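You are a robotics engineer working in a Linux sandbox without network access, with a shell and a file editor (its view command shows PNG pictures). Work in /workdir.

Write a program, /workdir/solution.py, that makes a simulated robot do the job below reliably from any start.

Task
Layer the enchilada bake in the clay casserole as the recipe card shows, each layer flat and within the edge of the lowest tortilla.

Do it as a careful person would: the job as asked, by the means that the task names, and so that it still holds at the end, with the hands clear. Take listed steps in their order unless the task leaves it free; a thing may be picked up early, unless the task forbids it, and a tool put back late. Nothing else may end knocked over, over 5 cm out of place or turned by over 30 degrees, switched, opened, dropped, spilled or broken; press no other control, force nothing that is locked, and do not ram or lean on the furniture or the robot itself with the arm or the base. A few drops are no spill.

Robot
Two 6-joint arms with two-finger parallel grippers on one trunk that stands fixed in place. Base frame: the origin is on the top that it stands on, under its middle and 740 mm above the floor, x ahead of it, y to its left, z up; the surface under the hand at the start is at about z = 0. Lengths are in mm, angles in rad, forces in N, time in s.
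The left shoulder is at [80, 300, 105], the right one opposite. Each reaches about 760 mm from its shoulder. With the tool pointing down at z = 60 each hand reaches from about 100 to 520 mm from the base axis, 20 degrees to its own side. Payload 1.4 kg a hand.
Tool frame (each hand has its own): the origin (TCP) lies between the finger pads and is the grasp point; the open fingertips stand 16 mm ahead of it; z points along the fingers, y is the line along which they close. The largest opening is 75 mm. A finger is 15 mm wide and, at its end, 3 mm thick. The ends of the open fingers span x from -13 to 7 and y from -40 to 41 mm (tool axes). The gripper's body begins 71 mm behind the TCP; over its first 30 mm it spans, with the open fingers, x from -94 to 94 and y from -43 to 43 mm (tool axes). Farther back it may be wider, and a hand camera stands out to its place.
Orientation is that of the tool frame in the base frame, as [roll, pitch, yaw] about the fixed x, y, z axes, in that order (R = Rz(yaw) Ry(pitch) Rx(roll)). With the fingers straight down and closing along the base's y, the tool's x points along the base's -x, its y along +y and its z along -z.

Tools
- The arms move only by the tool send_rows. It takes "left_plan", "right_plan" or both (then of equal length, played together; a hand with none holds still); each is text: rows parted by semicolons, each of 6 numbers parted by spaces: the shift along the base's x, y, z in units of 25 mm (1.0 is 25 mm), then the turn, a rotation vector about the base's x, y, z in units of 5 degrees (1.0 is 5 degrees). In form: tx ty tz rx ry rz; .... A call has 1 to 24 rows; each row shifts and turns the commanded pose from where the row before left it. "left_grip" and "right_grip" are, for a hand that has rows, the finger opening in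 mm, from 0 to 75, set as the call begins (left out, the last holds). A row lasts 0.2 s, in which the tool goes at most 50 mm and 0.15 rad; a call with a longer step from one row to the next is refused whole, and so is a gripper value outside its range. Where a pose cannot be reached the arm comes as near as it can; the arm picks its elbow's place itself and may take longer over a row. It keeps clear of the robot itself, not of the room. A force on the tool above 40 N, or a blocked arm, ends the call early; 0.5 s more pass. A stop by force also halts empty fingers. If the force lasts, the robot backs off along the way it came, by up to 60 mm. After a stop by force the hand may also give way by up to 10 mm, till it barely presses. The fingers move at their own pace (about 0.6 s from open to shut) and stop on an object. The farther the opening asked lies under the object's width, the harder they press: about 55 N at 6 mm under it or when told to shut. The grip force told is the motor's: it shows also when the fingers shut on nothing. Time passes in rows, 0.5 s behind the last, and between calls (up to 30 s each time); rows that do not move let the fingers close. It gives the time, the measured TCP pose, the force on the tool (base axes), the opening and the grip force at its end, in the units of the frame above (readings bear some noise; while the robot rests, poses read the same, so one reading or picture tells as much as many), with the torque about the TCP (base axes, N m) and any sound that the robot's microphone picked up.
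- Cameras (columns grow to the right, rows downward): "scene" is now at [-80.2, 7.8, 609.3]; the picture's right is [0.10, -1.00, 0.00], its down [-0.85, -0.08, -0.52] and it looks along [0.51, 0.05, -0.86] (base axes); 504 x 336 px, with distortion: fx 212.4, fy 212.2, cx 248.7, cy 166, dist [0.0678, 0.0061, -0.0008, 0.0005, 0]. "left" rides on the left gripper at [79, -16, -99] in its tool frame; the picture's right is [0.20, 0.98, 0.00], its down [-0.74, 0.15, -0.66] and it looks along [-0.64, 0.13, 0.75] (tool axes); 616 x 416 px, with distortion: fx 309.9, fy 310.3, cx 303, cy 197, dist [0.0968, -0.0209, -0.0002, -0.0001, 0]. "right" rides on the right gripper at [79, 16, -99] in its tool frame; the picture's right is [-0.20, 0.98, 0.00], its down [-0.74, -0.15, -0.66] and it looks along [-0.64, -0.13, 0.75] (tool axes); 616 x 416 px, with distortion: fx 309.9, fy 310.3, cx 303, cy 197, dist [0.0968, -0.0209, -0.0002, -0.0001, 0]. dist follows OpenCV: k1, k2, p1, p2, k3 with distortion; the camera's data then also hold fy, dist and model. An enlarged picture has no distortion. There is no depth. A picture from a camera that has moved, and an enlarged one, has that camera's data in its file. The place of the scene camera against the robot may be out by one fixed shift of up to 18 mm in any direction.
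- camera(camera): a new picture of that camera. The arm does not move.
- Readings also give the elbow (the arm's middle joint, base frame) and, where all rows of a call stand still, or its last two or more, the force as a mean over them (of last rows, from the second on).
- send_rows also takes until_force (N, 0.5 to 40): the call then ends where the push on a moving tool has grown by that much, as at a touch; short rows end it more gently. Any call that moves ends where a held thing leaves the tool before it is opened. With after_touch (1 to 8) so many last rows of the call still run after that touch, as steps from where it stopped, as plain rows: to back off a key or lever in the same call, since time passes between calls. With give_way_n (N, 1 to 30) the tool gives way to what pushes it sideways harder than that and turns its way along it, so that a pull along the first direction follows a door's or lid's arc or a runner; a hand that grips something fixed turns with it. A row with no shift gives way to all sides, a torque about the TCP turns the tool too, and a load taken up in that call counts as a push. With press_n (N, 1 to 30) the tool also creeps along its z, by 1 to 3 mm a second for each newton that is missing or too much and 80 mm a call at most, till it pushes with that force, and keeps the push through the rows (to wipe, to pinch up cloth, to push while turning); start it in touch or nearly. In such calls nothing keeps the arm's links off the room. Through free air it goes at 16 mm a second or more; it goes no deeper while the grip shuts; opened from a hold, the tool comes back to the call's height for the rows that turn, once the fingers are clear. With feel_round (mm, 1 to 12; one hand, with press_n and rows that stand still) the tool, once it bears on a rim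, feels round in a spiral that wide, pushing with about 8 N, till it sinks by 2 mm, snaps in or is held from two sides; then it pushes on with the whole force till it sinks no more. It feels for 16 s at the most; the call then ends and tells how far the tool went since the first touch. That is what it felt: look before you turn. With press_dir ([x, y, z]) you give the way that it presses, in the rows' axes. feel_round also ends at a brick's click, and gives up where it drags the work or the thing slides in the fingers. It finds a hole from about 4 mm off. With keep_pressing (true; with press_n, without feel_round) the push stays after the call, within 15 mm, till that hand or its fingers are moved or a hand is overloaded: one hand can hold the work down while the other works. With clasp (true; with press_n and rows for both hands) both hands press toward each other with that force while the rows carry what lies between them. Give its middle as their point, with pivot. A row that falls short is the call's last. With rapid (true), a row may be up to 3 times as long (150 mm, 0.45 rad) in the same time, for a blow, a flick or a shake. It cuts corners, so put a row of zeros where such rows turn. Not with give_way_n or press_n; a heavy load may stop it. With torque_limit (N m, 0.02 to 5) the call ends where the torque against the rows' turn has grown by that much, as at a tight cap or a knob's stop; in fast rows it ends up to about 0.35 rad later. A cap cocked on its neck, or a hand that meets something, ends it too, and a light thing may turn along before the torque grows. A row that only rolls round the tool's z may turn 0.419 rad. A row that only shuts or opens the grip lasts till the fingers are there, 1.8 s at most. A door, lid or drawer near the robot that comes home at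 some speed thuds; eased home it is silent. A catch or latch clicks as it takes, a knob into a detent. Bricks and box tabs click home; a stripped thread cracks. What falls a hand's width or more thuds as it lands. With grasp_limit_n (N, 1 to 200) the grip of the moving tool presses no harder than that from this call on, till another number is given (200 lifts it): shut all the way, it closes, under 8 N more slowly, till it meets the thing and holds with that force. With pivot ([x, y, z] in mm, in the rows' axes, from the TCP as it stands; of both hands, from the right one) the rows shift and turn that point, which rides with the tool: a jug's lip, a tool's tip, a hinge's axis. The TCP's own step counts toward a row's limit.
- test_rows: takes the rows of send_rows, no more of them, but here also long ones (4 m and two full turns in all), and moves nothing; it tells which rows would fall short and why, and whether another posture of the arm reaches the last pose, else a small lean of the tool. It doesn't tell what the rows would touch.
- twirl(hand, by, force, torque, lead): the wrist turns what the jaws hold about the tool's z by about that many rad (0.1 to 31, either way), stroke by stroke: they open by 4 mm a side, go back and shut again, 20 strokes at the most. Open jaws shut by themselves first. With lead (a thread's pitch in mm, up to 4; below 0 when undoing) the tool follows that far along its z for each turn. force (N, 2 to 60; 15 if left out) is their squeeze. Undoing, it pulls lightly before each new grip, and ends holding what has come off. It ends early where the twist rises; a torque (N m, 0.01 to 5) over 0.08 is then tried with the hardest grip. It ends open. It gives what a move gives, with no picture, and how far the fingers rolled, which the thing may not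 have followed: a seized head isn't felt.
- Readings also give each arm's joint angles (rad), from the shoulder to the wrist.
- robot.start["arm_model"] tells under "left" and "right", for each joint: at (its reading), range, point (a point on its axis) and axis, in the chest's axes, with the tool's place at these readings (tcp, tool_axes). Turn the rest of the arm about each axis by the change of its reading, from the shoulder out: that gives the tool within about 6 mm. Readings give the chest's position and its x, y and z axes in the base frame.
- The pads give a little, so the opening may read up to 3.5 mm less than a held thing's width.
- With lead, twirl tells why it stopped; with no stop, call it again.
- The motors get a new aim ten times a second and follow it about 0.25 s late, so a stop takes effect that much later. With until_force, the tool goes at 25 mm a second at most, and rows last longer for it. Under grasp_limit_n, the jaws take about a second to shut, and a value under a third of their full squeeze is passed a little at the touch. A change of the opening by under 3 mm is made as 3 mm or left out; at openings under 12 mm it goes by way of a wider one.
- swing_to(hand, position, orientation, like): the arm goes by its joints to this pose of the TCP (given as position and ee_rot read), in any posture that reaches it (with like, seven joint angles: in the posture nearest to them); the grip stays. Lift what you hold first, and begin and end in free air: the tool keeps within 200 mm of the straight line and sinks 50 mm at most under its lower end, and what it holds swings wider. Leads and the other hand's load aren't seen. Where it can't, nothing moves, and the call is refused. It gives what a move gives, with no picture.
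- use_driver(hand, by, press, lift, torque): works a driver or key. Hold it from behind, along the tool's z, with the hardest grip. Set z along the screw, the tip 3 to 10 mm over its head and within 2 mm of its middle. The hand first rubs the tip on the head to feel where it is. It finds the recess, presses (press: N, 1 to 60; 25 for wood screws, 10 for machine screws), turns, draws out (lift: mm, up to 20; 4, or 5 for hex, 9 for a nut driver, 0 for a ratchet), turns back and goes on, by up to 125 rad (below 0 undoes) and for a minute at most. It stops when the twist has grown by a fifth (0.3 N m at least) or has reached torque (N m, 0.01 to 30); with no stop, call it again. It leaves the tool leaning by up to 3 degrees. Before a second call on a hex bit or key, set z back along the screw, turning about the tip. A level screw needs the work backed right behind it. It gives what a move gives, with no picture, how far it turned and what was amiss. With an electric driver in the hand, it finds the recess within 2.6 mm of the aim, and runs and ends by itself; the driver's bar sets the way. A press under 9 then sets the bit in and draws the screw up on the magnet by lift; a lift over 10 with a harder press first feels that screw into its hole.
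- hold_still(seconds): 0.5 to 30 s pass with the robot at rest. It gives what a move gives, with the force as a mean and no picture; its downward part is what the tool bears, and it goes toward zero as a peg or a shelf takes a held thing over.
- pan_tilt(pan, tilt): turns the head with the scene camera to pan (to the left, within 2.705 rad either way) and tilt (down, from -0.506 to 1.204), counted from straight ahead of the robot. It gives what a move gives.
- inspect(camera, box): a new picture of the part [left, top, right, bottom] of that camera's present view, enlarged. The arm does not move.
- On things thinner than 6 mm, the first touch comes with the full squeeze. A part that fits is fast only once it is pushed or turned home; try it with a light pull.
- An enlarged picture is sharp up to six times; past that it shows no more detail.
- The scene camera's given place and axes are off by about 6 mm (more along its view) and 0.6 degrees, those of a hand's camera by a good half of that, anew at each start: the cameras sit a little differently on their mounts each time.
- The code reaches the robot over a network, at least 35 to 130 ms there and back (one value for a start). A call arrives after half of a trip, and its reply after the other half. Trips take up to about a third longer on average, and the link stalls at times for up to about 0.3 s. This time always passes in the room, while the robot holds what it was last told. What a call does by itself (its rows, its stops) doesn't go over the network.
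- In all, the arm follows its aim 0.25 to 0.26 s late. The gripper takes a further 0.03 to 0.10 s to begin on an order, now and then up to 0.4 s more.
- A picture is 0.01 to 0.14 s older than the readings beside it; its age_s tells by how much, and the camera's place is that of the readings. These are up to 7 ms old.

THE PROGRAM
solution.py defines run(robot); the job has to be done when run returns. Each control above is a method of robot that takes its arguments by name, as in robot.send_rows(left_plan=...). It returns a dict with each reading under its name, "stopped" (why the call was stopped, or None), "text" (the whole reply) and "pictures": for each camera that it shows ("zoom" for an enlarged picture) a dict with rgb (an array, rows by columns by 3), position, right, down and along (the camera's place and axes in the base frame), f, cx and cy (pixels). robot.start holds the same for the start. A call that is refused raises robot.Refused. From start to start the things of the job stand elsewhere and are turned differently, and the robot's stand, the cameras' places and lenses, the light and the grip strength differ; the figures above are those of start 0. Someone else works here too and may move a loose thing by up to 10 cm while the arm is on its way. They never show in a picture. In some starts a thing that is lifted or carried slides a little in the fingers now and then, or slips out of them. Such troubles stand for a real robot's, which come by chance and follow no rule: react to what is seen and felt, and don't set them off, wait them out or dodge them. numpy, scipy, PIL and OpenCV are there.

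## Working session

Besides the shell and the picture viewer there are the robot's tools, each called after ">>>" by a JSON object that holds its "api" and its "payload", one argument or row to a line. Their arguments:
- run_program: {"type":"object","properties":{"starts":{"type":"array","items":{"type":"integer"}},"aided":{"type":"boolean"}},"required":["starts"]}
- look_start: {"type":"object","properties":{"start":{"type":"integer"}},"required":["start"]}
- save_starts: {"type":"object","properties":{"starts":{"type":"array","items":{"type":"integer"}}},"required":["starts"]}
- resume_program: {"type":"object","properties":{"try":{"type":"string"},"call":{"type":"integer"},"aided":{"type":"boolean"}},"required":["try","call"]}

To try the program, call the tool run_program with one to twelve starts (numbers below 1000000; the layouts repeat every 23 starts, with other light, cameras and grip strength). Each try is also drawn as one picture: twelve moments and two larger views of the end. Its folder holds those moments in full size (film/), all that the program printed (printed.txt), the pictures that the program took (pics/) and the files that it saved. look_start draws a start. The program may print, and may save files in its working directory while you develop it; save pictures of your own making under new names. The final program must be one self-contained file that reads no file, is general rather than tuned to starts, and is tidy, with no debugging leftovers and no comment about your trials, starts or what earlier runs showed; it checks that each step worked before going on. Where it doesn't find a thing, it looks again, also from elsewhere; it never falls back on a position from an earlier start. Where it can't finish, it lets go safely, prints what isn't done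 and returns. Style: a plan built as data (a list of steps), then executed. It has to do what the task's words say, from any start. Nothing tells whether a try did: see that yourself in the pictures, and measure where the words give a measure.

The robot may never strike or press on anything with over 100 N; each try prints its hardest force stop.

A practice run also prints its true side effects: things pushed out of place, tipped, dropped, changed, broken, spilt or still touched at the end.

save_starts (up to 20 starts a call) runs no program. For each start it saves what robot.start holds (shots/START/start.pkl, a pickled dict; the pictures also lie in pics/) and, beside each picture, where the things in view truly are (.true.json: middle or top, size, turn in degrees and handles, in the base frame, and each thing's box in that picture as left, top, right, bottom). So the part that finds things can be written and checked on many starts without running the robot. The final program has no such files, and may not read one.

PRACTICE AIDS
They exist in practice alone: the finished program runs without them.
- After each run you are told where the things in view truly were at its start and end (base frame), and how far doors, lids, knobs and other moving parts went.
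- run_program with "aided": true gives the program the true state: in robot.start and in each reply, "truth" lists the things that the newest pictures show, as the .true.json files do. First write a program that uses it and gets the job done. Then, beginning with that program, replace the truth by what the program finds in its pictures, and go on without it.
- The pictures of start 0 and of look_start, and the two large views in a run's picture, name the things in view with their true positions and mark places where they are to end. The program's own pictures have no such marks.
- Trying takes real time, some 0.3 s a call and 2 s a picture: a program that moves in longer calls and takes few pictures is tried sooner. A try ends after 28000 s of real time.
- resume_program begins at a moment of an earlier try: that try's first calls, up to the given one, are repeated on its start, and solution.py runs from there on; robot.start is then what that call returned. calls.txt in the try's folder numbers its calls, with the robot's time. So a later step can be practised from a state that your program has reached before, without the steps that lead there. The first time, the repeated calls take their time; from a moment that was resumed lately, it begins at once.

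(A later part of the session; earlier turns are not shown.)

```bash
cd /workdir && cat src/p6_skills.py exp.py dev/log.py dev/lg.py dev/tail.py dev/fake.py dry.sh mk.sh; ./mk.sh exp3.py
```

```text
# ------------------------------------------------------------------------------------- handling

FINGER_LEAN = np.radians(19)
SHEET_OPENING, SHEET_DEPTH, SHEET_CLEARANCE = 26.0, 12.0, 3.0
BITE = {TORTILLA: 20.0, CHEESE: 20.0}


@dataclass
class EdgeGrasp:
    """The fingers at a sheet's edge, one over it and one under it in a gap of the rack."""
    tip: np.ndarray
    heading: float
    pitch: float
    roll: float

    @property
    def forward(self):
        return level(self.heading) * np.cos(self.pitch)[..., None] - UP * np.sin(self.pitch)[..., None]

    def pose(self, back=0.0):
        return tip_pose(self.tip - back * self.forward, self.heading, self.pitch, self.roll, FINGER_LEAN)


def edge_grasp(outline, centre, heading, pitch, roll):
    spokes = outline - centre
    radius = np.interp(heading + np.pi, bearing(spokes), norm(spokes), period=2 * np.pi)
    grasp = EdgeGrasp(centre - radius[..., None] * level(heading) - 0.5 * UP, heading, pitch, roll)
    upward = np.cross(grasp.forward, level(heading + np.pi / 2))
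    grasp.tip = grasp.tip + SHEET_DEPTH * grasp.forward + (SHEET_OPENING / 2 - SHEET_CLEARANCE) * upward
    return grasp


def choose_edge(arm, room, kind, outline, centre, slats):
    """The best heading, pitch and roll for taking a sheet by its edge, and what that costs."""
    along, offset = slats
    gap, end, pitch, roll = grid(offset + SLAT_PITCH[kind] * np.array([-1, 0, 1]), [1, -1],
                                 np.radians(np.arange(48, 80, 3)), [-np.pi / 2, np.pi / 2])
    skew = np.arcsin(np.clip(gap / (kind.radius - 5), -1, 1))
    heading = along - end * skew + (end < 0) * np.pi
    grasps = edge_grasp(outline, centre, heading, pitch, roll)
    spare = np.min([joint_room(arm.model.joints(pose))
                    for pose in (grasps.pose(), grasps.pose(30), raised(grasps.pose(), 25))], 0)
    cost = (np.degrees(abs(skew)) / 6 + np.degrees(abs(pitch - np.radians(57))) / 6 - 3 * np.minimum(spare, 0.3))
    cost[(spare < 0.04) | (abs(skew) > 0.8) | (room.hand_clearance(arm, grasps.pose(), SHEET_OPENING, True) < 8)] = np.inf
    best = cost.argmin()
    return cost[best], (heading[best], pitch[best], roll[best])


def peeling(arm, grasp, height):
    """Poses that lift a sheet off its rack, tipping the hand over no more than the wrist needs."""
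    poses, pitch = [], grasp.pitch
    for part in np.linspace(0.12, 1, 7):
        tip = at_height(grasp.tip + 40 * part * level(grasp.heading), grasp.tip[Z] + part * (height - grasp.tip[Z]))
        pitches = pitch + np.radians(np.arange(0, 70, 2))
        options = tip_pose(tip, grasp.heading, pitches, grasp.roll, FINGER_LEAN)
        usable = reachable(arm, options, 0.04)
        if not usable.any():
            break
        pitch = pitches[usable.argmax()]
        poses.append(options[usable.argmax()])
    return poses


def trailing(kind, target, heading, pitch, roll):
    """Poses that bring a hanging sheet over the dish, set its far edge down and draw it out flat."""
    free = 2 * kind.radius - BITE[kind]
    way = [(kind.radius - 25, max(free + 25, DISH.height + free + 18 - target[Z])),
           (kind.radius - 10, free - 2),
           (kind.radius - 10 - 0.42 * free, 0.62 * free),
           (BITE[kind] - kind.radius + 10, 20),
           (BITE[kind] - kind.radius + 2, 9)]
    return np.array([tip_pose(target + ahead * level(heading) + up * UP, heading, pitch, roll, FINGER_LEAN)
                     for ahead, up in way])


def choose_trailing(arm, room, kind, target, roll):
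    turn, pitch = grid(np.radians(np.arange(-60, 61, 10)), np.radians([50, 54, 58, 62, 66]))
    heading = bearing(target - arm.base) + turn
    poses = trailing(kind, target, heading, pitch, roll)
    spare = joint_room(arm.model.joints(poses)).min(0)
    clear = room.hand_clearance(arm, poses, 14, True).min(0)
    cost = abs(turn) + np.degrees(abs(pitch - np.radians(58))) / 6 - 3 * np.minimum(spare, 0.25) - np.minimum(clear, 15) / 10
    cost[(spare < 0.04) | (clear < 2)] = np.inf
    if not np.isfinite(cost.min()):
        raise Trouble(f"the {arm.name} arm can't lay a sheet in the casserole")
    return heading[cost.argmin()], pitch[cost.argmin()]


def go(arm, room, pose, opening, floor=0, pace=28, **kw):
    arm.swing(route(arm, room, arm.model.joints(pose) if pose.ndim == 2 else pose, opening, floor), pace, **kw)
def refit(arm, shot, reaches=(10, 5, 3)):
    m = arm.model; cam = m.camera(shot.joints); before = arm.tip
    vis = [l for l in arm.marks if lookup(shot.free, m.project(cam, l.outline(m.state))).sum() > 15 and norm(l.centre(m.state) - place_of(cam)) < 480]
    if vis: m.fit_landmarks(shot, vis, reaches)
    dbg('   fit', arm.name, [(l.kind.name[:3], round(float(l.support), 2)) for l in vis], 'jump', arm.tip - before)
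def park(arm, room):
    toward = bearing(room.dish - arm.base); az = toward + arm.side * np.radians(72)
    go(arm, room, tip_pose(at_height(arm.base + 200 * level(az), 150), az, np.radians(78)), arm.opening)
def body(robot):
    T = robot.start['truth']; KIND = {'tort': TORTILLA, 'chee': CHEESE, 'cass': DISH}
    arms = {h: Arm(robot, h) for h in SIDES}; room = Room(); things = list(T)
    shots = {}
    for h, arm in arms.items():
        az = bearing(arm.tip - arm.base); tip = at_height(arm.base + 225 * level(az), 195); shots[h] = []
        robot.tag = 'survey'
        for roll in (0, 55, 110, -55, -110):
            q = arm.model.joints(tip_pose(tip, az, np.radians(72))); q[5] = np.radians(roll)
            arm.swing([q], 34); shots[h].append(arm.look())
            things += [t for t in robot.truth if not any(o['name'] == t['name'] and norm(np.array(o['centre']) - t['centre']) < 8 for o in things)]
    for h, arm in arms.items():
        m = arm.model; m.fit_fingers(shots[h], 75.); arm.marks = []
        for t in things:
            for n, k in KIND.items():
                if n in t['name'] and (k is DISH or (k is TORTILLA) == (h == 'left')):
                    l = m.add(k, np.array(t['centre'])); arm.marks.append(l); i = l.index.start; m.covariance[i, i] = m.covariance[i + 1, i + 1] = .5
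        for k, sh in enumerate(shots[h] * 2):
            sh.free = m.free_view(75.); m.move_on(sh.joints); refit(arm, sh, (30, 16, 8, 4, 3) if k < 3 else (10, 5, 3))
        dbg(h, m.state[:19] * np.r_[[100] * 10, [1] * 6, [100] * 3])
    dish = room.dish = np.array([t for t in things if 'cass' in t['name']][0]['centre'])
    room.card = shift([543 - 90 * (dish[1] < -100), dish[1], 0])
    for arm in arms.values(): park(arm, room)
    height = 7.; laid = []
    for step in STEPS:
        robot.tag = step; dbg('==', step, 't', robot.time)
        if step in ('tort', 'chee'):
            kind = KIND[step]; arm = arms['left' if step == 'tort' else 'right']; m = arm.model
            mark = min([l for l in arm.marks if l.kind is kind], key=lambda l: norm(l.centre(m.state) - dish))
            go(arm, room, viewpoint(arm, room, ring(mark.centre(m.state), kind.radius + 20, 24), 230, SHEET_OPENING), 75, grip=SHEET_OPENING)
            shot = arm.look(); t = robot.true(step, mark.centre(m.state))
            if norm((t['centre'] - mark.centre(m.state))[:2]) > 6: dbg('MOVED', t['centre']); m.reset(mark, np.array(t['centre']))
            refit(arm, shot); c = mark.centre(m.state)
            slats = find_slats(m, shot, kind, c); dbg('   slats', np.degrees(slats[0]), slats[1:], 'centre', c, t['centre'])
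            cost, ang = choose_edge(arm, room, kind, mark.outline(m.state), c, slats[:2]); dbg('   edge', cost, np.degrees(ang))
            g = edge_grasp(mark.outline(m.state), c, *ang)
            go(arm, room, raised(g.pose(30), 25), SHEET_OPENING); arm.glide(g.pose(24)); refit(arm, arm.look())
            g = edge_grasp(mark.outline(m.state), mark.centre(m.state), *ang)
            arm.glide(g.pose(SHEET_DEPTH + 4), pace=6); arm.settle(g.pose(SHEET_DEPTH + 4)); dbg('   pre', arm.tip - tip_of(g.pose(SHEET_DEPTH + 4)))
            arm.glide(g.pose(), pace=5); dbg('   in', arm.tip - g.tip, arm.force); arm.settle(g.pose(), 2, 1); arm.look()
            arm.grip(0); dbg('   shut', arm.opening, arm.tip - g.tip, arm.force)
            arm.look(); t = robot.true(step, c); dbg('   sheet moved', t and t['centre'] - c)
            arm.marks.remove(mark)
            arm.glide(*peeling(arm, g, 2 * kind.radius + 20), pace=12); dbg('   up', arm.opening, arm.tip)
            if arm.opening < .5:
                dbg('MISSED'); park(arm, room); continue
            target = at_height(laid[0] if laid else dish, height)
            hd, pitch = choose_trailing(arm, room, kind, target, g.roll); P = trailing(kind, target, hd, pitch, g.roll)
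            dbg('   lay', np.degrees([hd, pitch, g.roll]))
            def where(tag):
                t = robot.true(step, arm.tip); F = spin(Z, hd)
                if t: dbg('   ', tag, 'tip', seen_from(F, (arm.tip - target)[None])[0], 'centre', seen_from(F, np.array([t['centre']]) - target)[0], 'corners', seen_from(F, np.array(t['own_corners']) - target).round().tolist(), t['lies_open'])
            go(arm, room, P[0], 0, floor=2 * kind.radius + 10, pace=18); robot.zoom(dish + [0, 0, 90], 380); where('over')
            arm.glide(*P[1:3], pace=8); robot.zoom(dish + [0, 0, 50], 340); where('mid')
            arm.glide(*P[3:], pace=7); arm.settle(P[-1], 1.5, 2); robot.zoom(dish + [0, 0, 30], 300); where('low')
            arm.grip(12); back = EdgeGrasp(tip_of(P[-1]), hd, pitch, g.roll)
            arm.glide(back.pose(22), raised(back.pose(30), 70), pace=10)
            go(arm, room, viewpoint(arm, room, ring(at_height(dish, 43), 100, 24), 280, 12), 12); refit(arm, arm.look())
            t = min([t for t in robot.truth if step in t['name'] and not any(norm(np.array(t['centre']) - l) < 1.5 for l in laid)], key=lambda t: norm(np.array(t['centre']) - target - [0, 0, 10]))
            F = spin(Z, hd); dbg('   RESULT', step, seen_from(F, np.array([t['centre']]) - target)[0], 'z', t['centre'][2], t['top_z'], [c[2] for c in t['own_corners']], t['lies_open'])
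            laid.append(np.array(t['centre']) if norm((t['centre'] - dish)[:2]) < 40 else dish); height += 2; park(arm, room)
        else:
            todo = [t for t in things if step in t['name']]; used = None
            for k, t in enumerate(todo[:3]):
                c = np.array(t['centre']); spot = at_height(laid[0] if laid else dish, height) + 33 * level(k * 2 * np.pi / 3)
                arm = min(arms.values(), key=lambda a: norm((c - a.base)[:2]) + 120 * (a.name == 'left')); m = arm.model
                if used and used is not arm: park(used, room)
                used = arm
                w = {'mush': 56, 'onio': 56, 'jala': 46}[step]
                go(arm, room, viewpoint(arm, room, ring(c, 35, 12), 190, w), 75, grip=w); refit(arm, arm.look())
                t = robot.true(step, c); c = np.array(t['centre'])
                hd, pitch = grid(np.radians(np.arange(0, 360, 7.5)), np.radians(np.arange(46, 100, 4)))
                tip = c - 2.5 * UP; P = tip_pose(tip, hd, pitch)
                spare = np.minimum(joint_room(m.joints(P)), joint_room(m.joints(raised(P, 45)))); clear = room.hand_clearance(arm, P, w, True)
                off = abs((hd - np.radians(t['yaw']) + np.pi / 2) % np.pi - np.pi / 2) * (step != 'jala')
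                cost = np.minimum(off, np.pi / 2 - off + .3) * 2 + abs(pitch - 1.3) * 2 - 3 * np.minimum(spare, .25) - np.minimum(clear, 15) / 10
                cost[(spare < .03) | (clear < 0)] = np.inf; i = cost.argmin()
                dbg(' ', step, c, t['yaw'], t['tilt'], arm.name, 'hd', np.degrees([hd[i], pitch[i], off[i]]), 'spare %.2f clear %.0f' % (spare[i], clear[i]), cost[i])
                if not np.isfinite(cost[i]): continue
                P, p0 = P[i], pitch[i]
                go(arm, room, raised(P, 40), w); arm.glide(raised(P, 16), pace=10); arm.settle(raised(P, 16), 2, 1); arm.glide(P, pace=6); arm.settle(P, 1.5, 2); dbg('   in', arm.tip - tip, arm.force); arm.look()
                arm.grip(0, FORCE); dbg('   shut', arm.opening, robot.calls[-1][3][arm.name + '_gripper_force'], robot.time); held = arm.opening
                try:
                    arm.glide(raised(P, 45), pace=12); arm.look(); t = robot.true(step, arm.tip); dbg('   up', arm.opening, t and (t['centre'] - arm.tip, t['tilt'], t['yaw']))
                    hd, pitch = grid(np.radians(np.arange(0, 360, 10)), p0 + np.radians(np.arange(-16, 17, 4)))
                    Q = tip_pose(spot + 4.5 * UP, hd, pitch); q = m.joints(Q)
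                    spare = np.minimum(joint_room(q), joint_room(m.joints(raised(Q, 60)))); clear = room.hand_clearance(arm, Q, held + 14, True)
                    cost = abs(pitch - p0) * 6 - 3 * np.minimum(spare, .25) - np.minimum(clear, 15) / 10 + .2 * np.nan_to_num(norm(q - arm.joints)); cost[(spare < .03) | (clear < 2)] = np.inf; i = cost.argmin()
                    dbg('   put', np.degrees([hd[i], pitch[i]]), 'spare %.2f clear %.0f' % (spare[i], clear[i]), cost[i]); Q = Q[i]
                    go(arm, room, raised(Q, 60), held, floor=50, pace=24); arm.glide(Q, pace=10); arm.settle(Q, 1.5, 2); dbg('   down', arm.tip - tip_of(Q), arm.force, arm.opening)
                    arm.grip(min(75, held + 14)); arm.glide(raised(Q, 60), pace=12); refit(arm, arm.look())
                    t = robot.true(step, spot); dbg('   RESULT', t and (t['centre'] - spot, t['tilt']))
                except Slipped as e: dbg('SLIP', e); arm.look()
            go(arm, room, viewpoint(arm, room, ring(at_height(dish, 43), 100, 24), 280, 12), 75, grip=12); refit(arm, arm.look())
            height += 10; park(arm, room)
STEPS = ['tort', 'chee', 'mush', 'tort', 'chee', 'onio', 'tort', 'chee', 'jala']; FORCE = 5
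def run(robot):
    robot = Spy(robot)
    try: body(robot)
    except Exception:
        import traceback; dbg(traceback.format_exc())
    robot.save()


import pickle, builtins, time
np.set_printoptions(precision=1, suppress=True, linewidth=170)
_dbg = open('dbg.txt', 'w')
def dbg(*a): builtins.print(*a, file=_dbg, flush=True)
class Spy:
    def __init__(s, robot):
        s.robot, s.start, s.Refused, s.calls, s.time = robot, robot.start, robot.Refused, [], 0
        s.truth = robot.start.get('truth'); s.tag = ''
    def __getattr__(s, name):
        def call(**kw):
            r = getattr(s.robot, name)(**kw)
            s.calls.append((name, kw, s.tag, {k: ({c: {a: b for a, b in p.items() if a != 'rgb'} for c, p in v.items()} if k == 'pictures' else v) for k, v in r.items()}))
            s.time = r.get('time', s.time)
            if r.get('pictures') and r.get('truth'): s.truth = r['truth']
            w = [l for l in r['text'].split('\n') if 'short' in l or 'reach' in l or 'leant' in l or 'sound' in l or 'heard' in l]
            if r['stopped'] or w: dbg('   !!', len(s.calls), r['stopped'], w)
            return r
        return call
    def zoom(s, p, size=260):
        c = s.start['pictures']['scene']; v = np.array(p) - c['position']; d = v @ c['along']
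        x, y = v @ c['right'] / d, v @ c['down'] / d; k = 1 + c['dist'][0] * (x * x + y * y)
        u, w = c['cx'] + c['f'] * x * k, c['cy'] + c['f'] * y * k; hw = c['f'] * size / d / 2
        H, W = c['rgb'].shape[:2]
        b = [int(max(0, u - hw)), int(max(0, w - hw * 2 / 3)), int(min(W - 1, u + hw)), int(min(H - 1, w + hw * 2 / 3))]
        if b[2] > b[0] + 10 and b[3] > b[1] + 10: s.inspect(camera='scene', box=b)
    def true(s, name, near):
        L = [t for t in s.truth or [] if name in t['name']]
        return min(L, key=lambda t: norm(np.array(t['centre']) - near)) if L else None
    def save(s):
        st = {k: ({c: {a: b for a, b in p.items() if a != 'rgb'} for c, p in v.items()} if k == 'pictures' else v) for k, v in s.start.items()}
        pickle.dump((st, s.calls), open('log.pkl', 'wb'))
import pickle,glob,sys,numpy as np
from PIL import Image
exec(''.join(open(f).read() for f in sorted(glob.glob('/workdir/src/p*.py'))))
np.set_printoptions(precision=2, suppress=True, linewidth=170)
def load(run): return pickle.load(open(f'/workdir/runs/{run}/log.pkl','rb'))
def rpose(r,h): return make_pose(r[h+'_position'],Rotation.from_euler('xyz',r[h+'_ee_rot']).as_matrix())
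def pics(run,calls):
    fs=[f for f in sorted(glob.glob(f'/workdir/runs/{run}/pics/*.png'),key=lambda f:int(f.split('/')[-1].split('_')[0])) if '/000_' not in f]
    idx=[i for i,c in enumerate(calls) if c[3].get('pictures')]
    assert len(fs)==len(idx),(len(fs),len(idx))
    return dict(zip(idx,fs))
def track(run):
    st,calls=load(run); cmd={h:rpose(st,h) for h in SIDES}; out=[]; ok={h:True for h in SIDES}
    for i,(name,kw,t,r) in enumerate(calls):
        if name!='send_rows': continue
        for h in SIDES:
            if h+'_plan' in kw:
                P=cmd[h]; Ps=[P]
                for row in kw[h+'_plan'].split(';'):
                    v=np.array(row.split(),float); P=make_pose(place_of(P)+25*v[:3],Rotation.from_rotvec(v[3:]*5,degrees=True).as_matrix()@P[:3,:3]); Ps.append(P)
                cmd[h]=P
                if 'short' in r['text']: ok[h]=False
                if r['stopped']: cmd[h]=rpose(r,h); ok[h]=True; continue
                if ok[h]: out.append(dict(i=i,h=h,tag=t,grip=kw.get(h+'_grip'),A=solve_joints(SIDES[h],np.array(Ps)),q=solve_joints(SIDES[h],rpose(r,h)),r=r))
    return out
def run(robot):
    robot = Spy(robot)
    try: body(robot)
    except Exception:
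        import traceback; dbg(traceback.format_exc())
    dbg('end', robot.time); robot.save()
"""Kinematic stand-in for the robot, for catching errors in planning code."""
import pickle,sys,json,glob,os,numpy as np
from scipy.spatial.transform import Rotation
class Fake:
    class Refused(Exception): pass
    def __init__(s,n):
        s.start=pickle.load(open(f'/workdir/shots/{n}/start.pkl','rb')); T=[]
        for f in glob.glob(f'/workdir/shots/{n}/pics/*.true.json'):
            for t in json.load(open(f))['things']:
                if not any(o['name']==t['name'] and o['centre']==t['centre'] for o in T): T.append(t)
        s.start['truth']=T; s.r={k:v for k,v in s.start.items() if k!='pictures'}; s.r['text']=''; s.r['stopped']=None
    def send_rows(s,**a):
        for h in ('left','right'):
            if h+'_plan' not in a: continue
            p=np.array(s.r[h+'_position'],float);R=Rotation.from_euler('xyz',s.r[h+'_ee_rot'])
            for row in a[h+'_plan'].split(';'):
                v=np.array(row.split(),float); p=p+v[:3]*25; R=Rotation.from_rotvec(v[3:]*5,degrees=True)*R; s.r['time']+=.2
            s.r[h+'_position']=p; s.r[h+'_ee_rot']=R.as_euler('xyz'); s.r['time']+=.6
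            if h+'_grip' in a: s.r[h+'_gripper_width']=a[h+'_grip'] or (25 if a.get('grasp_limit_n',200)<50 else 2)
        return dict(s.r)
    def camera(s,camera): return dict(stopped=None,text='',pictures={camera:dict(s.start['pictures'][camera],rgb=np.full((416,616,3),128,np.uint8))},truth=s.start['truth'])
    def inspect(s,camera,box): return s.camera('left')
#!/bin/bash
mkdir -p /workdir/tmp/f; cd /workdir/tmp/f; python3 -c "import sys; sys.path.insert(0,'/workdir/dev'); from fake import Fake; exec(open('/workdir/solution.py').read()); run(Fake($1))"; grep -v "fit" dbg.txt | cut -c1-170
#!/bin/bash
cat src/p*.py dev/log.py dev/aid.py ${1:-exp.py} dev/tail.py > solution.py
```

>>> {"api": "run_program", "payload": {
  "starts": [0,1,2,3,6,7,8,9,10,12,15,17],
  "aided": true
}}

```text
start 0: the program ran to its end; ended at 179 s after 114 calls; force stops 0; side effects: none; picture: runs/013_start0/film.png
truly, at the start (base frame, mm): sauced tortilla middle [258.0, 362.0, 19.0], its own corners [[303.0, 310.0, 18.0], [311.0, 406.0, 19.0], [214.0, 415.0, 19.0], [206.0, 317.0, 19.0]], 100% lying open; sauced tortilla middle [273.0, 527.0, 19.0], its own corners [[338.0, 505.0, 19.0], [295.0, 592.0, 19.0], [207.0, 550.0, 19.0], [250.0, 461.0, 19.0]], 100% lying open; sauced tortilla middle [413.0, 432.0, 19.0], its own corners [[481.0, 447.0, 19.0], [399.0, 499.0, 19.0], [347.0, 418.0, 19.0], [428.0, 364.0, 19.0]], 100% lying open; cheese slice middle [282.0, -118.0, 19.0], its own corners [[313.0, -165.0, 19.0], [328.0, -87.0, 19.0], [251.0, -72.0, 19.0], [235.0, -150.0, 19.0]], 100% lying open; cheese slice middle [256.0, -248.0, 19.0], its own corners [[303.0, -278.0, 19.0], [285.0, -201.0, 19.0], [208.0, -218.0, 19.0], [225.0, -296.0, 19.0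]], 100% lying open; cheese slice middle [230.0, -377.0, 19.0], its own corners [[286.0, -385.0, 19.0], [238.0, -323.0, 19.0], [175.0, -369.0, 19.0], [221.0, -433.0, 19.0]], 100% lying open; mushroom slice middle [544.0, -336.0, 13.0], turned 103.0 degrees; mushroom slice middle [414.0, -219.0, 13.0], turned -90.0 degrees; mushroom slice middle [414.0, -299.0, 13.0], turned -83.0 degrees; onion slice middle [511.0, -141.0, 13.0], turned -139.0 degrees; onion slice middle [596.0, -124.0, 5.0], turned 88.0 degrees; onion slice middle [498.0, -63.0, 5.0], turned -70.0 degrees; jalapeno ring middle [436.0, -59.0, 5.0], turned 172.0 degrees; jalapeno ring middle [622.0, -341.0, 5.0], turned 172.0 degrees; jalapeno ring middle [487.0, -208.0, 13.0], turned -179.0 degrees; clay casserole middle [352.0, 129.0, 22.0], turned -96.0 degrees
truly, at the end (base frame, mm): sauced tortilla middle [258.0, 362.0, 19.0], its own corners [[303.0, 310.0, 18.0], [311.0, 406.0, 19.0], [214.0, 415.0, 19.0], [206.0, 317.0, 19.0]], 100% lying open; sauced tortilla middle [273.0, 527.0, 19.0], its own corners [[338.0, 505.0, 19.0], [295.0, 592.0, 19.0], [207.0, 550.0, 19.0], [250.0, 461.0, 19.0]], 100% lying open; sauced tortilla middle [413.0, 432.0, 19.0], its own corners [[481.0, 447.0, 19.0], [399.0, 499.0, 19.0], [347.0, 418.0, 19.0], [428.0, 364.0, 19.0]], 100% lying open; cheese slice middle [282.0, -118.0, 19.0], its own corners [[313.0, -165.0, 19.0], [328.0, -87.0, 19.0], [251.0, -72.0, 19.0], [235.0, -150.0, 19.0]], 100% lying open; cheese slice middle [256.0, -248.0, 19.0], its own corners [[303.0, -278.0, 19.0], [285.0, -201.0, 19.0], [208.0, -218.0, 19.0], [225.0, -296.0, 19.0]], 100% lying open; cheese slice middle [230.0, -377.0, 19.0], its own corners [[286.0, -385.0, 19.0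], [238.0, -323.0, 19.0], [175.0, -369.0, 19.0], [221.0, -433.0, 19.0]], 100% lying open; mushroom slice middle [544.0, -336.0, 13.0], turned 103.0 degrees; mushroom slice middle [414.0, -219.0, 13.0], turned -90.0 degrees; mushroom slice middle [414.0, -299.0, 13.0], turned -83.0 degrees; onion slice middle [511.0, -141.0, 13.0], turned -139.0 degrees; onion slice middle [596.0, -124.0, 5.0], turned 88.0 degrees; onion slice middle [498.0, -63.0, 5.0], turned -70.0 degrees; jalapeno ring middle [436.0, -59.0, 5.0], turned 172.0 degrees; jalapeno ring middle [622.0, -341.0, 5.0], turned 172.0 degrees; jalapeno ring middle [487.0, -208.0, 13.0], turned -179.0 degrees; clay casserole middle [352.0, 129.0, 22.0], turned -96.0 degrees

start 1: the program ran to its end; ended at 185 s after 118 calls; force stops 0; side effects: none; picture: runs/013_start1/film.png
truly, at the start (base frame, mm): sauced tortilla middle [287.0, 246.0, 19.0], its own corners [[344.0, 208.0, 18.0], [325.0, 303.0, 19.0], [229.0, 284.0, 19.0], [249.0, 188.0, 19.0]], 100% lying open; sauced tortilla middle [253.0, 408.0, 19.0], its own corners [[322.0, 405.0, 19.0], [256.0, 476.0, 19.0], [184.0, 411.0, 19.0], [251.0, 338.0, 19.0]], 100% lying open; sauced tortilla middle [415.0, 357.0, 19.0], its own corners [[477.0, 390.0, 19.0], [382.0, 416.0, 19.0], [356.0, 324.0, 19.0], [449.0, 295.0, 19.0]], 100% lying open; cheese slice middle [222.0, -195.0, 19.0], its own corners [[259.0, -238.0, 19.0], [264.0, -159.0, 19.0], [185.0, -153.0, 19.0], [180.0, -232.0, 19.0]], 100% lying open; cheese slice middle [213.0, -327.0, 19.0], its own corners [[263.0, -351.0, 19.0], [236.0, -277.0, 19.0], [162.0, -303.0, 19.0], [188.0, -378.0, 19.0]], 100% lying open; cheese slice middle [203.0, -459.0, 19.0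], its own corners [[260.0, -460.0, 19.0], [204.0, -403.0, 19.0], [148.0, -458.0, 19.0], [202.0, -515.0, 19.0]], 100% lying open; mushroom slice middle [490.0, -79.0, 5.0], turned 143.0 degrees; mushroom slice middle [406.0, -265.0, 13.0], turned -119.0 degrees; mushroom slice middle [527.0, -517.0, 5.0], turned 32.0 degrees; onion slice middle [444.0, -200.0, 13.0], turned 30.0 degrees; onion slice middle [634.0, -253.0, 5.0], turned 106.0 degrees; onion slice middle [410.0, -401.0, 13.0], turned -137.0 degrees; jalapeno ring middle [651.0, -343.0, 5.0], turned -22.0 degrees; jalapeno ring middle [597.0, -478.0, 5.0], turned 107.0 degrees; jalapeno ring middle [563.0, -321.0, 11.0], turned 77.0 degrees; clay casserole middle [284.0, 20.0, 22.0], turned -93.0 degrees
truly, at the end (base frame, mm): sauced tortilla middle [287.0, 246.0, 19.0], its own corners [[344.0, 208.0, 18.0], [325.0, 303.0, 19.0], [229.0, 284.0, 19.0], [249.0, 188.0, 19.0]], 100% lying open; sauced tortilla middle [253.0, 408.0, 19.0], its own corners [[322.0, 405.0, 19.0], [256.0, 476.0, 19.0], [184.0, 411.0, 19.0], [251.0, 338.0, 19.0]], 100% lying open; sauced tortilla middle [415.0, 357.0, 19.0], its own corners [[477.0, 390.0, 19.0], [382.0, 416.0, 19.0], [356.0, 324.0, 19.0], [449.0, 295.0, 19.0]], 100% lying open; cheese slice middle [222.0, -195.0, 19.0], its own corners [[259.0, -238.0, 19.0], [264.0, -159.0, 19.0], [185.0, -153.0, 19.0], [180.0, -232.0, 19.0]], 100% lying open; cheese slice middle [213.0, -327.0, 19.0], its own corners [[263.0, -351.0, 19.0], [236.0, -277.0, 19.0], [162.0, -303.0, 19.0], [188.0, -378.0, 19.0]], 100% lying open; cheese slice middle [203.0, -459.0, 19.0], its own corners [[260.0, -460.0, 19.0], [204.0, -403.0, 19.0], [148.0, -458.0, 19.0], [202.0, -515.0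, 19.0]], 100% lying open; mushroom slice middle [490.0, -79.0, 5.0], turned 143.0 degrees; mushroom slice middle [406.0, -265.0, 13.0], turned -119.0 degrees; mushroom slice middle [527.0, -517.0, 5.0], turned 32.0 degrees; onion slice middle [634.0, -253.0, 5.0], turned 106.0 degrees; onion slice middle [410.0, -401.0, 13.0], turned -137.0 degrees; jalapeno ring middle [651.0, -343.0, 5.0], turned -22.0 degrees; jalapeno ring middle [597.0, -478.0, 5.0], turned 107.0 degrees; jalapeno ring middle [563.0, -321.0, 11.0], turned 77.0 degrees; clay casserole middle [284.0, 20.0, 22.0], turned -93.0 degrees; filling board middle [471.0, -319.0, 4.0], turned -90.0 degrees

start 2: the program ran to its end; ended at 184 s after 113 calls; force stops 0; side effects: none; picture: runs/013_start2/film.png
truly, at the start (base frame, mm): sauced tortilla middle [237.0, 381.0, 19.0], its own corners [[286.0, 332.0, 18.0], [286.0, 429.0, 19.0], [188.0, 430.0, 19.0], [189.0, 332.0, 19.0]], 100% lying open; sauced tortilla middle [237.0, 547.0, 19.0], its own corners [[304.0, 530.0, 19.0], [254.0, 613.0, 19.0], [170.0, 564.0, 19.0], [221.0, 479.0, 19.0]], 100% lying open; sauced tortilla middle [385.0, 464.0, 19.0], its own corners [[452.0, 484.0, 19.0], [366.0, 529.0, 19.0], [320.0, 444.0, 19.0], [406.0, 397.0, 19.0]], 100% lying open; cheese slice middle [248.0, -117.0, 19.0], its own corners [[291.0, -153.0, 19.0], [284.0, -75.0, 19.0], [205.0, -81.0, 19.0], [212.0, -160.0, 19.0]], 100% lying open; cheese slice middle [259.0, -249.0, 19.0], its own corners [[313.0, -264.0, 19.0], [275.0, -196.0, 19.0], [205.0, -233.0, 19.0], [243.0, -303.0, 19.0]], 100% lying open; cheese slice middle [270.0, -380.0, 19.0], its own corners [[327.0, -372.0, 19.0], [263.0, -326.0, 19.0],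 [216.0, -388.0, 19.0], [278.0, -436.0, 19.0]], 100% lying open; mushroom slice middle [424.0, -320.0, 13.0], turned -73.0 degrees; mushroom slice middle [463.0, 76.0, 5.0], turned -72.0 degrees; mushroom slice middle [682.0, -308.0, 5.0], turned -97.0 degrees; onion slice middle [569.0, -408.0, 5.0], turned -52.0 degrees; onion slice middle [477.0, -427.0, 5.0], turned -39.0 degrees; onion slice middle [477.0, -123.0, 13.0], turned -175.0 degrees; jalapeno ring middle [620.0, -206.0, 5.0], turned 156.0 degrees; jalapeno ring middle [489.0, -54.0, 5.0], turned 111.0 degrees; jalapeno ring middle [697.0, -238.0, 5.0], turned -71.0 degrees; clay casserole middle [305.0, 124.0, 22.0], turned 8.0 degrees
truly, at the end (base frame, mm): sauced tortilla middle [237.0, 381.0, 19.0], its own corners [[286.0, 332.0, 18.0], [286.0, 429.0, 19.0], [188.0, 430.0, 19.0], [189.0, 332.0, 19.0]], 100% lying open; sauced tortilla middle [237.0, 547.0, 19.0], its own corners [[304.0, 530.0, 19.0], [254.0, 613.0, 19.0], [170.0, 564.0, 19.0], [221.0, 479.0, 19.0]], 100% lying open; sauced tortilla middle [385.0, 464.0, 19.0], its own corners [[452.0, 484.0, 19.0], [366.0, 529.0, 19.0], [320.0, 444.0, 19.0], [406.0, 397.0, 19.0]], 100% lying open; cheese slice middle [248.0, -117.0, 19.0], its own corners [[291.0, -153.0, 19.0], [284.0, -75.0, 19.0], [205.0, -81.0, 19.0], [212.0, -160.0, 19.0]], 100% lying open; cheese slice middle [259.0, -249.0, 19.0], its own corners [[313.0, -264.0, 19.0], [275.0, -196.0, 19.0], [205.0, -233.0, 19.0], [243.0, -303.0, 19.0]], 100% lying open; cheese slice middle [270.0, -380.0, 19.0], its own corners [[327.0, -372.0, 19.0], [263.0, -326.0, 19.0], [216.0, -388.0, 19.0], [278.0, -436.0, 19.0]], 100% lying open; mushroom slice middle [424.0, -320.0, 13.0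], turned -73.0 degrees; mushroom slice middle [682.0, -308.0, 5.0], turned -97.0 degrees; onion slice middle [477.0, -123.0, 13.0], turned -175.0 degrees; jalapeno ring middle [697.0, -238.0, 5.0], turned -71.0 degrees; clay casserole middle [305.0, 124.0, 22.0], turned 8.0 degrees; square slatted rack middle [311.0, 464.0, 9.0], turned -90.0 degrees; filling board middle [471.0, -219.0, 4.0], turned -90.0 degrees; recipe card middle [641.0, 126.0, 133.0], turned -90.0 degrees; long slatted rack middle [259.0, -249.0, 9.0], turned -85.0 degrees

start 3: the program ran to its end; ended at 184 s after 114 calls; force stops 0; side effects: none; picture: runs/013_start3/film.png
truly, at the start (base frame, mm): sauced tortilla middle [245.0, 19.0, 19.0], its own corners [[301.0, -21.0, 18.0], [284.0, 75.0, 19.0], [188.0, 59.0, 19.0], [205.0, -38.0, 19.0]], 100% lying open; sauced tortilla middle [217.0, 182.0, 19.0], its own corners [[285.0, 177.0, 19.0], [222.0, 250.0, 19.0], [148.0, 187.0, 19.0], [212.0, 113.0, 19.0]], 100% lying open; sauced tortilla middle [377.0, 125.0, 19.0], its own corners [[439.0, 157.0, 19.0], [346.0, 186.0, 19.0], [316.0, 95.0, 19.0], [408.0, 63.0, 19.0]], 100% lying open; cheese slice middle [155.0, -436.0, 19.0], its own corners [[185.0, -483.0, 19.0], [202.0, -406.0, 19.0], [125.0, -389.0, 19.0], [108.0, -467.0, 19.0]], 100% lying open; cheese slice middle [127.0, -565.0, 19.0], its own corners [[174.0, -596.0, 19.0], [157.0, -519.0, 19.0], [80.0, -534.0, 19.0], [96.0, -613.0, 19.0]], 100% lying open; cheese slice middle [99.0, -694.0, 19.0], its own corners [[155.0, -703.0, 19.0], [108.0, -640.0, 19.0], [45.0, -685.0, 19.0], [90.0, -750.0, 19.0]], 100% lying open; mushroom slice middle [422.0, -748.0, 5.0], turned -170.0 degrees; mushroom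 slice middle [611.0, -557.0, 5.0], turned -108.0 degrees; mushroom slice middle [487.0, -560.0, 13.0], turned -158.0 degrees; onion slice middle [467.0, -618.0, 13.0], turned -9.0 degrees; onion slice middle [304.0, -752.0, 5.0], turned -101.0 degrees; onion slice middle [362.0, -583.0, 13.0], turned -33.0 degrees; jalapeno ring middle [423.0, -372.0, 5.0], turned 113.0 degrees; jalapeno ring middle [609.0, -460.0, 5.0], turned -85.0 degrees; jalapeno ring middle [496.0, -675.0, 13.0], turned -140.0 degrees; clay casserole middle [252.0, -216.0, 22.0], turned -92.0 degrees
truly, at the end (base frame, mm): sauced tortilla middle [245.0, 19.0, 19.0], its own corners [[301.0, -21.0, 18.0], [284.0, 75.0, 19.0], [188.0, 59.0, 19.0], [205.0, -38.0, 19.0]], 100% lying open; sauced tortilla middle [217.0, 182.0, 19.0], its own corners [[285.0, 177.0, 19.0], [222.0, 250.0, 19.0], [148.0, 187.0, 19.0], [212.0, 113.0, 19.0]], 100% lying open; sauced tortilla middle [377.0, 125.0, 19.0], its own corners [[439.0, 157.0, 19.0], [346.0, 186.0, 19.0], [316.0, 95.0, 19.0], [408.0, 63.0, 19.0]], 100% lying open; cheese slice middle [155.0, -436.0, 19.0], its own corners [[185.0, -483.0, 19.0], [202.0, -406.0, 19.0], [125.0, -389.0, 19.0], [108.0, -467.0, 19.0]], 100% lying open; cheese slice middle [127.0, -565.0, 19.0], its own corners [[174.0, -596.0, 19.0], [157.0, -519.0, 19.0], [80.0, -534.0, 19.0], [96.0, -613.0, 19.0]], 100% lying open; cheese slice middle [99.0, -694.0, 19.0], its own corners [[155.0, -703.0, 19.0], [108.0, -640.0, 19.0], [45.0, -685.0, 19.0], [90.0, -750.0, 19.0]], 100% lying open; mushroom slice middle [422.0, -748.0, 5.0], turned -170.0 degrees; mushroom slice middle [611.0, -557.0, 5.0], turned -108.0 degrees; mushroom slice middle [487.0, -560.0, 13.0], turned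 -158.0 degrees; onion slice middle [304.0, -752.0, 5.0], turned -101.0 degrees; onion slice middle [362.0, -583.0, 13.0], turned -33.0 degrees; jalapeno ring middle [423.0, -372.0, 5.0], turned 113.0 degrees; jalapeno ring middle [609.0, -460.0, 5.0], turned -85.0 degrees; jalapeno ring middle [496.0, -675.0, 13.0], turned -140.0 degrees; clay casserole middle [252.0, -216.0, 22.0], turned -92.0 degrees; filling board middle [421.0, -569.0, 4.0], turned -90.0 degrees

start 6: the program ran to its end; ended at 171 s after 113 calls; force stops 0; side effects: none; picture: runs/013_start6/film.png
truly, at the start (base frame, mm): sauced tortilla middle [272.0, 386.0, 19.0], its own corners [[323.0, 340.0, 18.0], [317.0, 437.0, 19.0], [219.0, 431.0, 19.0], [226.0, 334.0, 19.0]], 100% lying open; sauced tortilla middle [261.0, 551.0, 19.0], its own corners [[328.0, 539.0, 19.0], [273.0, 618.0, 19.0], [192.0, 564.0, 19.0], [248.0, 483.0, 19.0]], 100% lying open; sauced tortilla middle [414.0, 478.0, 19.0], its own corners [[479.0, 503.0, 19.0], [390.0, 542.0, 19.0], [350.0, 454.0, 19.0], [439.0, 413.0, 19.0]], 100% lying open; cheese slice middle [219.0, -84.0, 19.0], its own corners [[265.0, -116.0, 19.0], [251.0, -38.0, 19.0], [173.0, -51.0, 19.0], [187.0, -130.0, 19.0]], 100% lying open; cheese slice middle [242.0, -214.0, 19.0], its own corners [[297.0, -224.0, 19.0], [252.0, -159.0, 19.0], [187.0, -203.0, 19.0], [231.0, -269.0, 19.0]], 100% lying open; cheese slice middle [265.0, -344.0, 19.0], its own corners [[320.0, -331.0, 19.0], [252.0, -290.0, 19.0], [211.0, -356.0, 19.0], [278.0, -399.0, 19.0]], 100% lying open; mushroom slice middle [407.0, -307.0, 13.0], turned -113.0 degrees; mushroom slice middle [400.0, -77.0, 5.0], turned -130.0 degrees; mushroom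 slice middle [517.0, -404.0, 5.0], turned -180.0 degrees; onion slice middle [621.0, -225.0, 5.0], turned 169.0 degrees; onion slice middle [431.0, -211.0, 13.0], turned -7.0 degrees; onion slice middle [540.0, -144.0, 13.0], turned 98.0 degrees; jalapeno ring middle [586.0, -404.0, 5.0], turned -101.0 degrees; clay casserole middle [292.0, 139.0, 22.0], turned -86.0 degrees; filling board middle [472.0, -227.0, 4.0], turned -90.0 degrees; long slatted rack middle [242.0, -214.0, 9.0], turned -80.0 degrees
truly, at the end (base frame, mm): sauced tortilla middle [272.0, 386.0, 19.0], its own corners [[323.0, 340.0, 18.0], [317.0, 437.0, 19.0], [219.0, 431.0, 19.0], [226.0, 334.0, 19.0]], 100% lying open; sauced tortilla middle [261.0, 551.0, 19.0], its own corners [[328.0, 539.0, 19.0], [273.0, 618.0, 19.0], [192.0, 564.0, 19.0], [248.0, 483.0, 19.0]], 100% lying open; sauced tortilla middle [414.0, 478.0, 19.0], its own corners [[479.0, 503.0, 19.0], [390.0, 542.0, 19.0], [350.0, 454.0, 19.0], [439.0, 413.0, 19.0]], 100% lying open; cheese slice middle [219.0, -84.0, 19.0], its own corners [[265.0, -116.0, 19.0], [251.0, -38.0, 19.0], [173.0, -51.0, 19.0], [187.0, -130.0, 19.0]], 100% lying open; cheese slice middle [242.0, -214.0, 19.0], its own corners [[297.0, -224.0, 19.0], [252.0, -159.0, 19.0], [187.0, -203.0, 19.0], [231.0, -269.0, 19.0]], 100% lying open; cheese slice middle [265.0, -344.0, 19.0], its own corners [[320.0, -331.0, 19.0], [252.0, -290.0, 19.0], [211.0, -356.0, 19.0], [278.0, -399.0, 19.0]], 100% lying open; mushroom slice middle [407.0, -307.0, 13.0], turned -113.0 degrees; mushroom slice middle [400.0, -77.0, 5.0], turned -130.0 degrees; onion slice middle [540.0, -144.0, 13.0], turned 98.0 degrees; jalapeno ring middle [494.0, -10.0, 5.0], turned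 7.0 degrees; jalapeno ring middle [437.0, 2.0, 5.0], turned 132.0 degrees; clay casserole middle [292.0, 139.0, 22.0], turned -86.0 degrees; square slatted rack middle [340.0, 473.0, 9.0], turned -86.0 degrees; filling board middle [472.0, -227.0, 4.0], turned -90.0 degrees; recipe card middle [639.0, 158.0, 133.0], turned -87.0 degrees; long slatted rack middle [242.0, -214.0, 9.0], turned -80.0 degrees

start 7: the program ran to its end; ended at 159 s after 110 calls; force stops 0; side effects: none; picture: runs/013_start7/film.png
truly, at the start (base frame, mm): sauced tortilla middle [287.0, 370.0, 19.0], its own corners [[333.0, 320.0, 18.0], [337.0, 417.0, 19.0], [240.0, 421.0, 19.0], [236.0, 323.0, 19.0]], 100% lying open; sauced tortilla middle [294.0, 536.0, 19.0], its own corners [[360.0, 517.0, 19.0], [313.0, 602.0, 19.0], [227.0, 556.0, 19.0], [274.0, 469.0, 19.0]], 100% lying open; sauced tortilla middle [438.0, 447.0, 19.0], its own corners [[506.0, 465.0, 19.0], [421.0, 513.0, 19.0], [372.0, 430.0, 19.0], [456.0, 379.0, 19.0]], 100% lying open; cheese slice middle [277.0, -101.0, 19.0], its own corners [[308.0, -147.0, 19.0], [322.0, -69.0, 19.0], [245.0, -55.0, 19.0], [230.0, -133.0, 19.0]], 100% lying open; cheese slice middle [253.0, -231.0, 19.0], its own corners [[301.0, -260.0, 19.0], [282.0, -183.0, 19.0], [205.0, -202.0, 19.0], [224.0, -279.0, 19.0]], 100% lying open; cheese slice middle [230.0, -361.0, 19.0], its own corners [[286.0, -368.0, 19.0], [237.0, -306.0, 19.0], [175.0, -354.0, 19.0], [223.0, -417.0, 19.0]], 100% lying open; mushroom slice middle [409.0, -328.0, 13.0], turned 93.0 degrees; mushroom slice middle [473.0, -11.0, 5.0], turned -142.0 degrees; mushroom slice middle [486.0, -230.0, 13.0], turned -35.0 degrees; onion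 slice middle [467.0, 117.0, 5.0], turned -111.0 degrees; onion slice middle [554.0, -164.0, 13.0], turned 167.0 degrees; onion slice middle [695.0, -259.0, 5.0], turned 71.0 degrees; jalapeno ring middle [477.0, -389.0, 5.0], turned 115.0 degrees; jalapeno ring middle [635.0, -268.0, 5.0], turned 15.0 degrees; jalapeno ring middle [702.0, -115.0, 5.0], turned -49.0 degrees; clay casserole middle [279.0, 139.0, 22.0], turned 177.0 degrees
truly, at the end (base frame, mm): sauced tortilla middle [287.0, 370.0, 19.0], its own corners [[333.0, 320.0, 18.0], [337.0, 417.0, 19.0], [240.0, 421.0, 19.0], [236.0, 323.0, 19.0]], 100% lying open; sauced tortilla middle [294.0, 536.0, 19.0], its own corners [[360.0, 517.0, 19.0], [313.0, 602.0, 19.0], [227.0, 556.0, 19.0], [274.0, 469.0, 19.0]], 100% lying open; sauced tortilla middle [438.0, 447.0, 19.0], its own corners [[506.0, 465.0, 19.0], [421.0, 513.0, 19.0], [372.0, 430.0, 19.0], [456.0, 379.0, 19.0]], 100% lying open; cheese slice middle [277.0, -101.0, 19.0], its own corners [[308.0, -147.0, 19.0], [322.0, -69.0, 19.0], [245.0, -55.0, 19.0], [230.0, -133.0, 19.0]], 100% lying open; cheese slice middle [253.0, -231.0, 19.0], its own corners [[301.0, -260.0, 19.0], [282.0, -183.0, 19.0], [205.0, -202.0, 19.0], [224.0, -279.0, 19.0]], 100% lying open; cheese slice middle [230.0, -361.0, 19.0], its own corners [[286.0, -368.0, 19.0], [237.0, -306.0, 19.0], [175.0, -354.0, 19.0], [223.0, -417.0, 19.0]], 100% lying open; mushroom slice middle [409.0, -328.0, 13.0], turned 93.0 degrees; mushroom slice middle [473.0, -11.0, 5.0], turned -142.0 degrees; mushroom slice middle [486.0, -230.0, 13.0], turned -35.0 degrees; onion slice middle [467.0, 117.0, 5.0], turned -111.0 degrees; onion slice middle [554.0, -164.0, 13.0], turned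 167.0 degrees; onion slice middle [695.0, -259.0, 5.0], turned 71.0 degrees; jalapeno ring middle [477.0, -389.0, 5.0], turned 115.0 degrees; jalapeno ring middle [635.0, -268.0, 5.0], turned 15.0 degrees; jalapeno ring middle [702.0, -115.0, 5.0], turned -49.0 degrees; clay casserole middle [279.0, 139.0, 22.0], turned 177.0 degrees
  r = _umath_linalg.det(a, signature=signature)

start 8: the program ran to its end; ended at 172 s after 117 calls; force stops 0; side effects: none; picture: runs/013_start8/film.png
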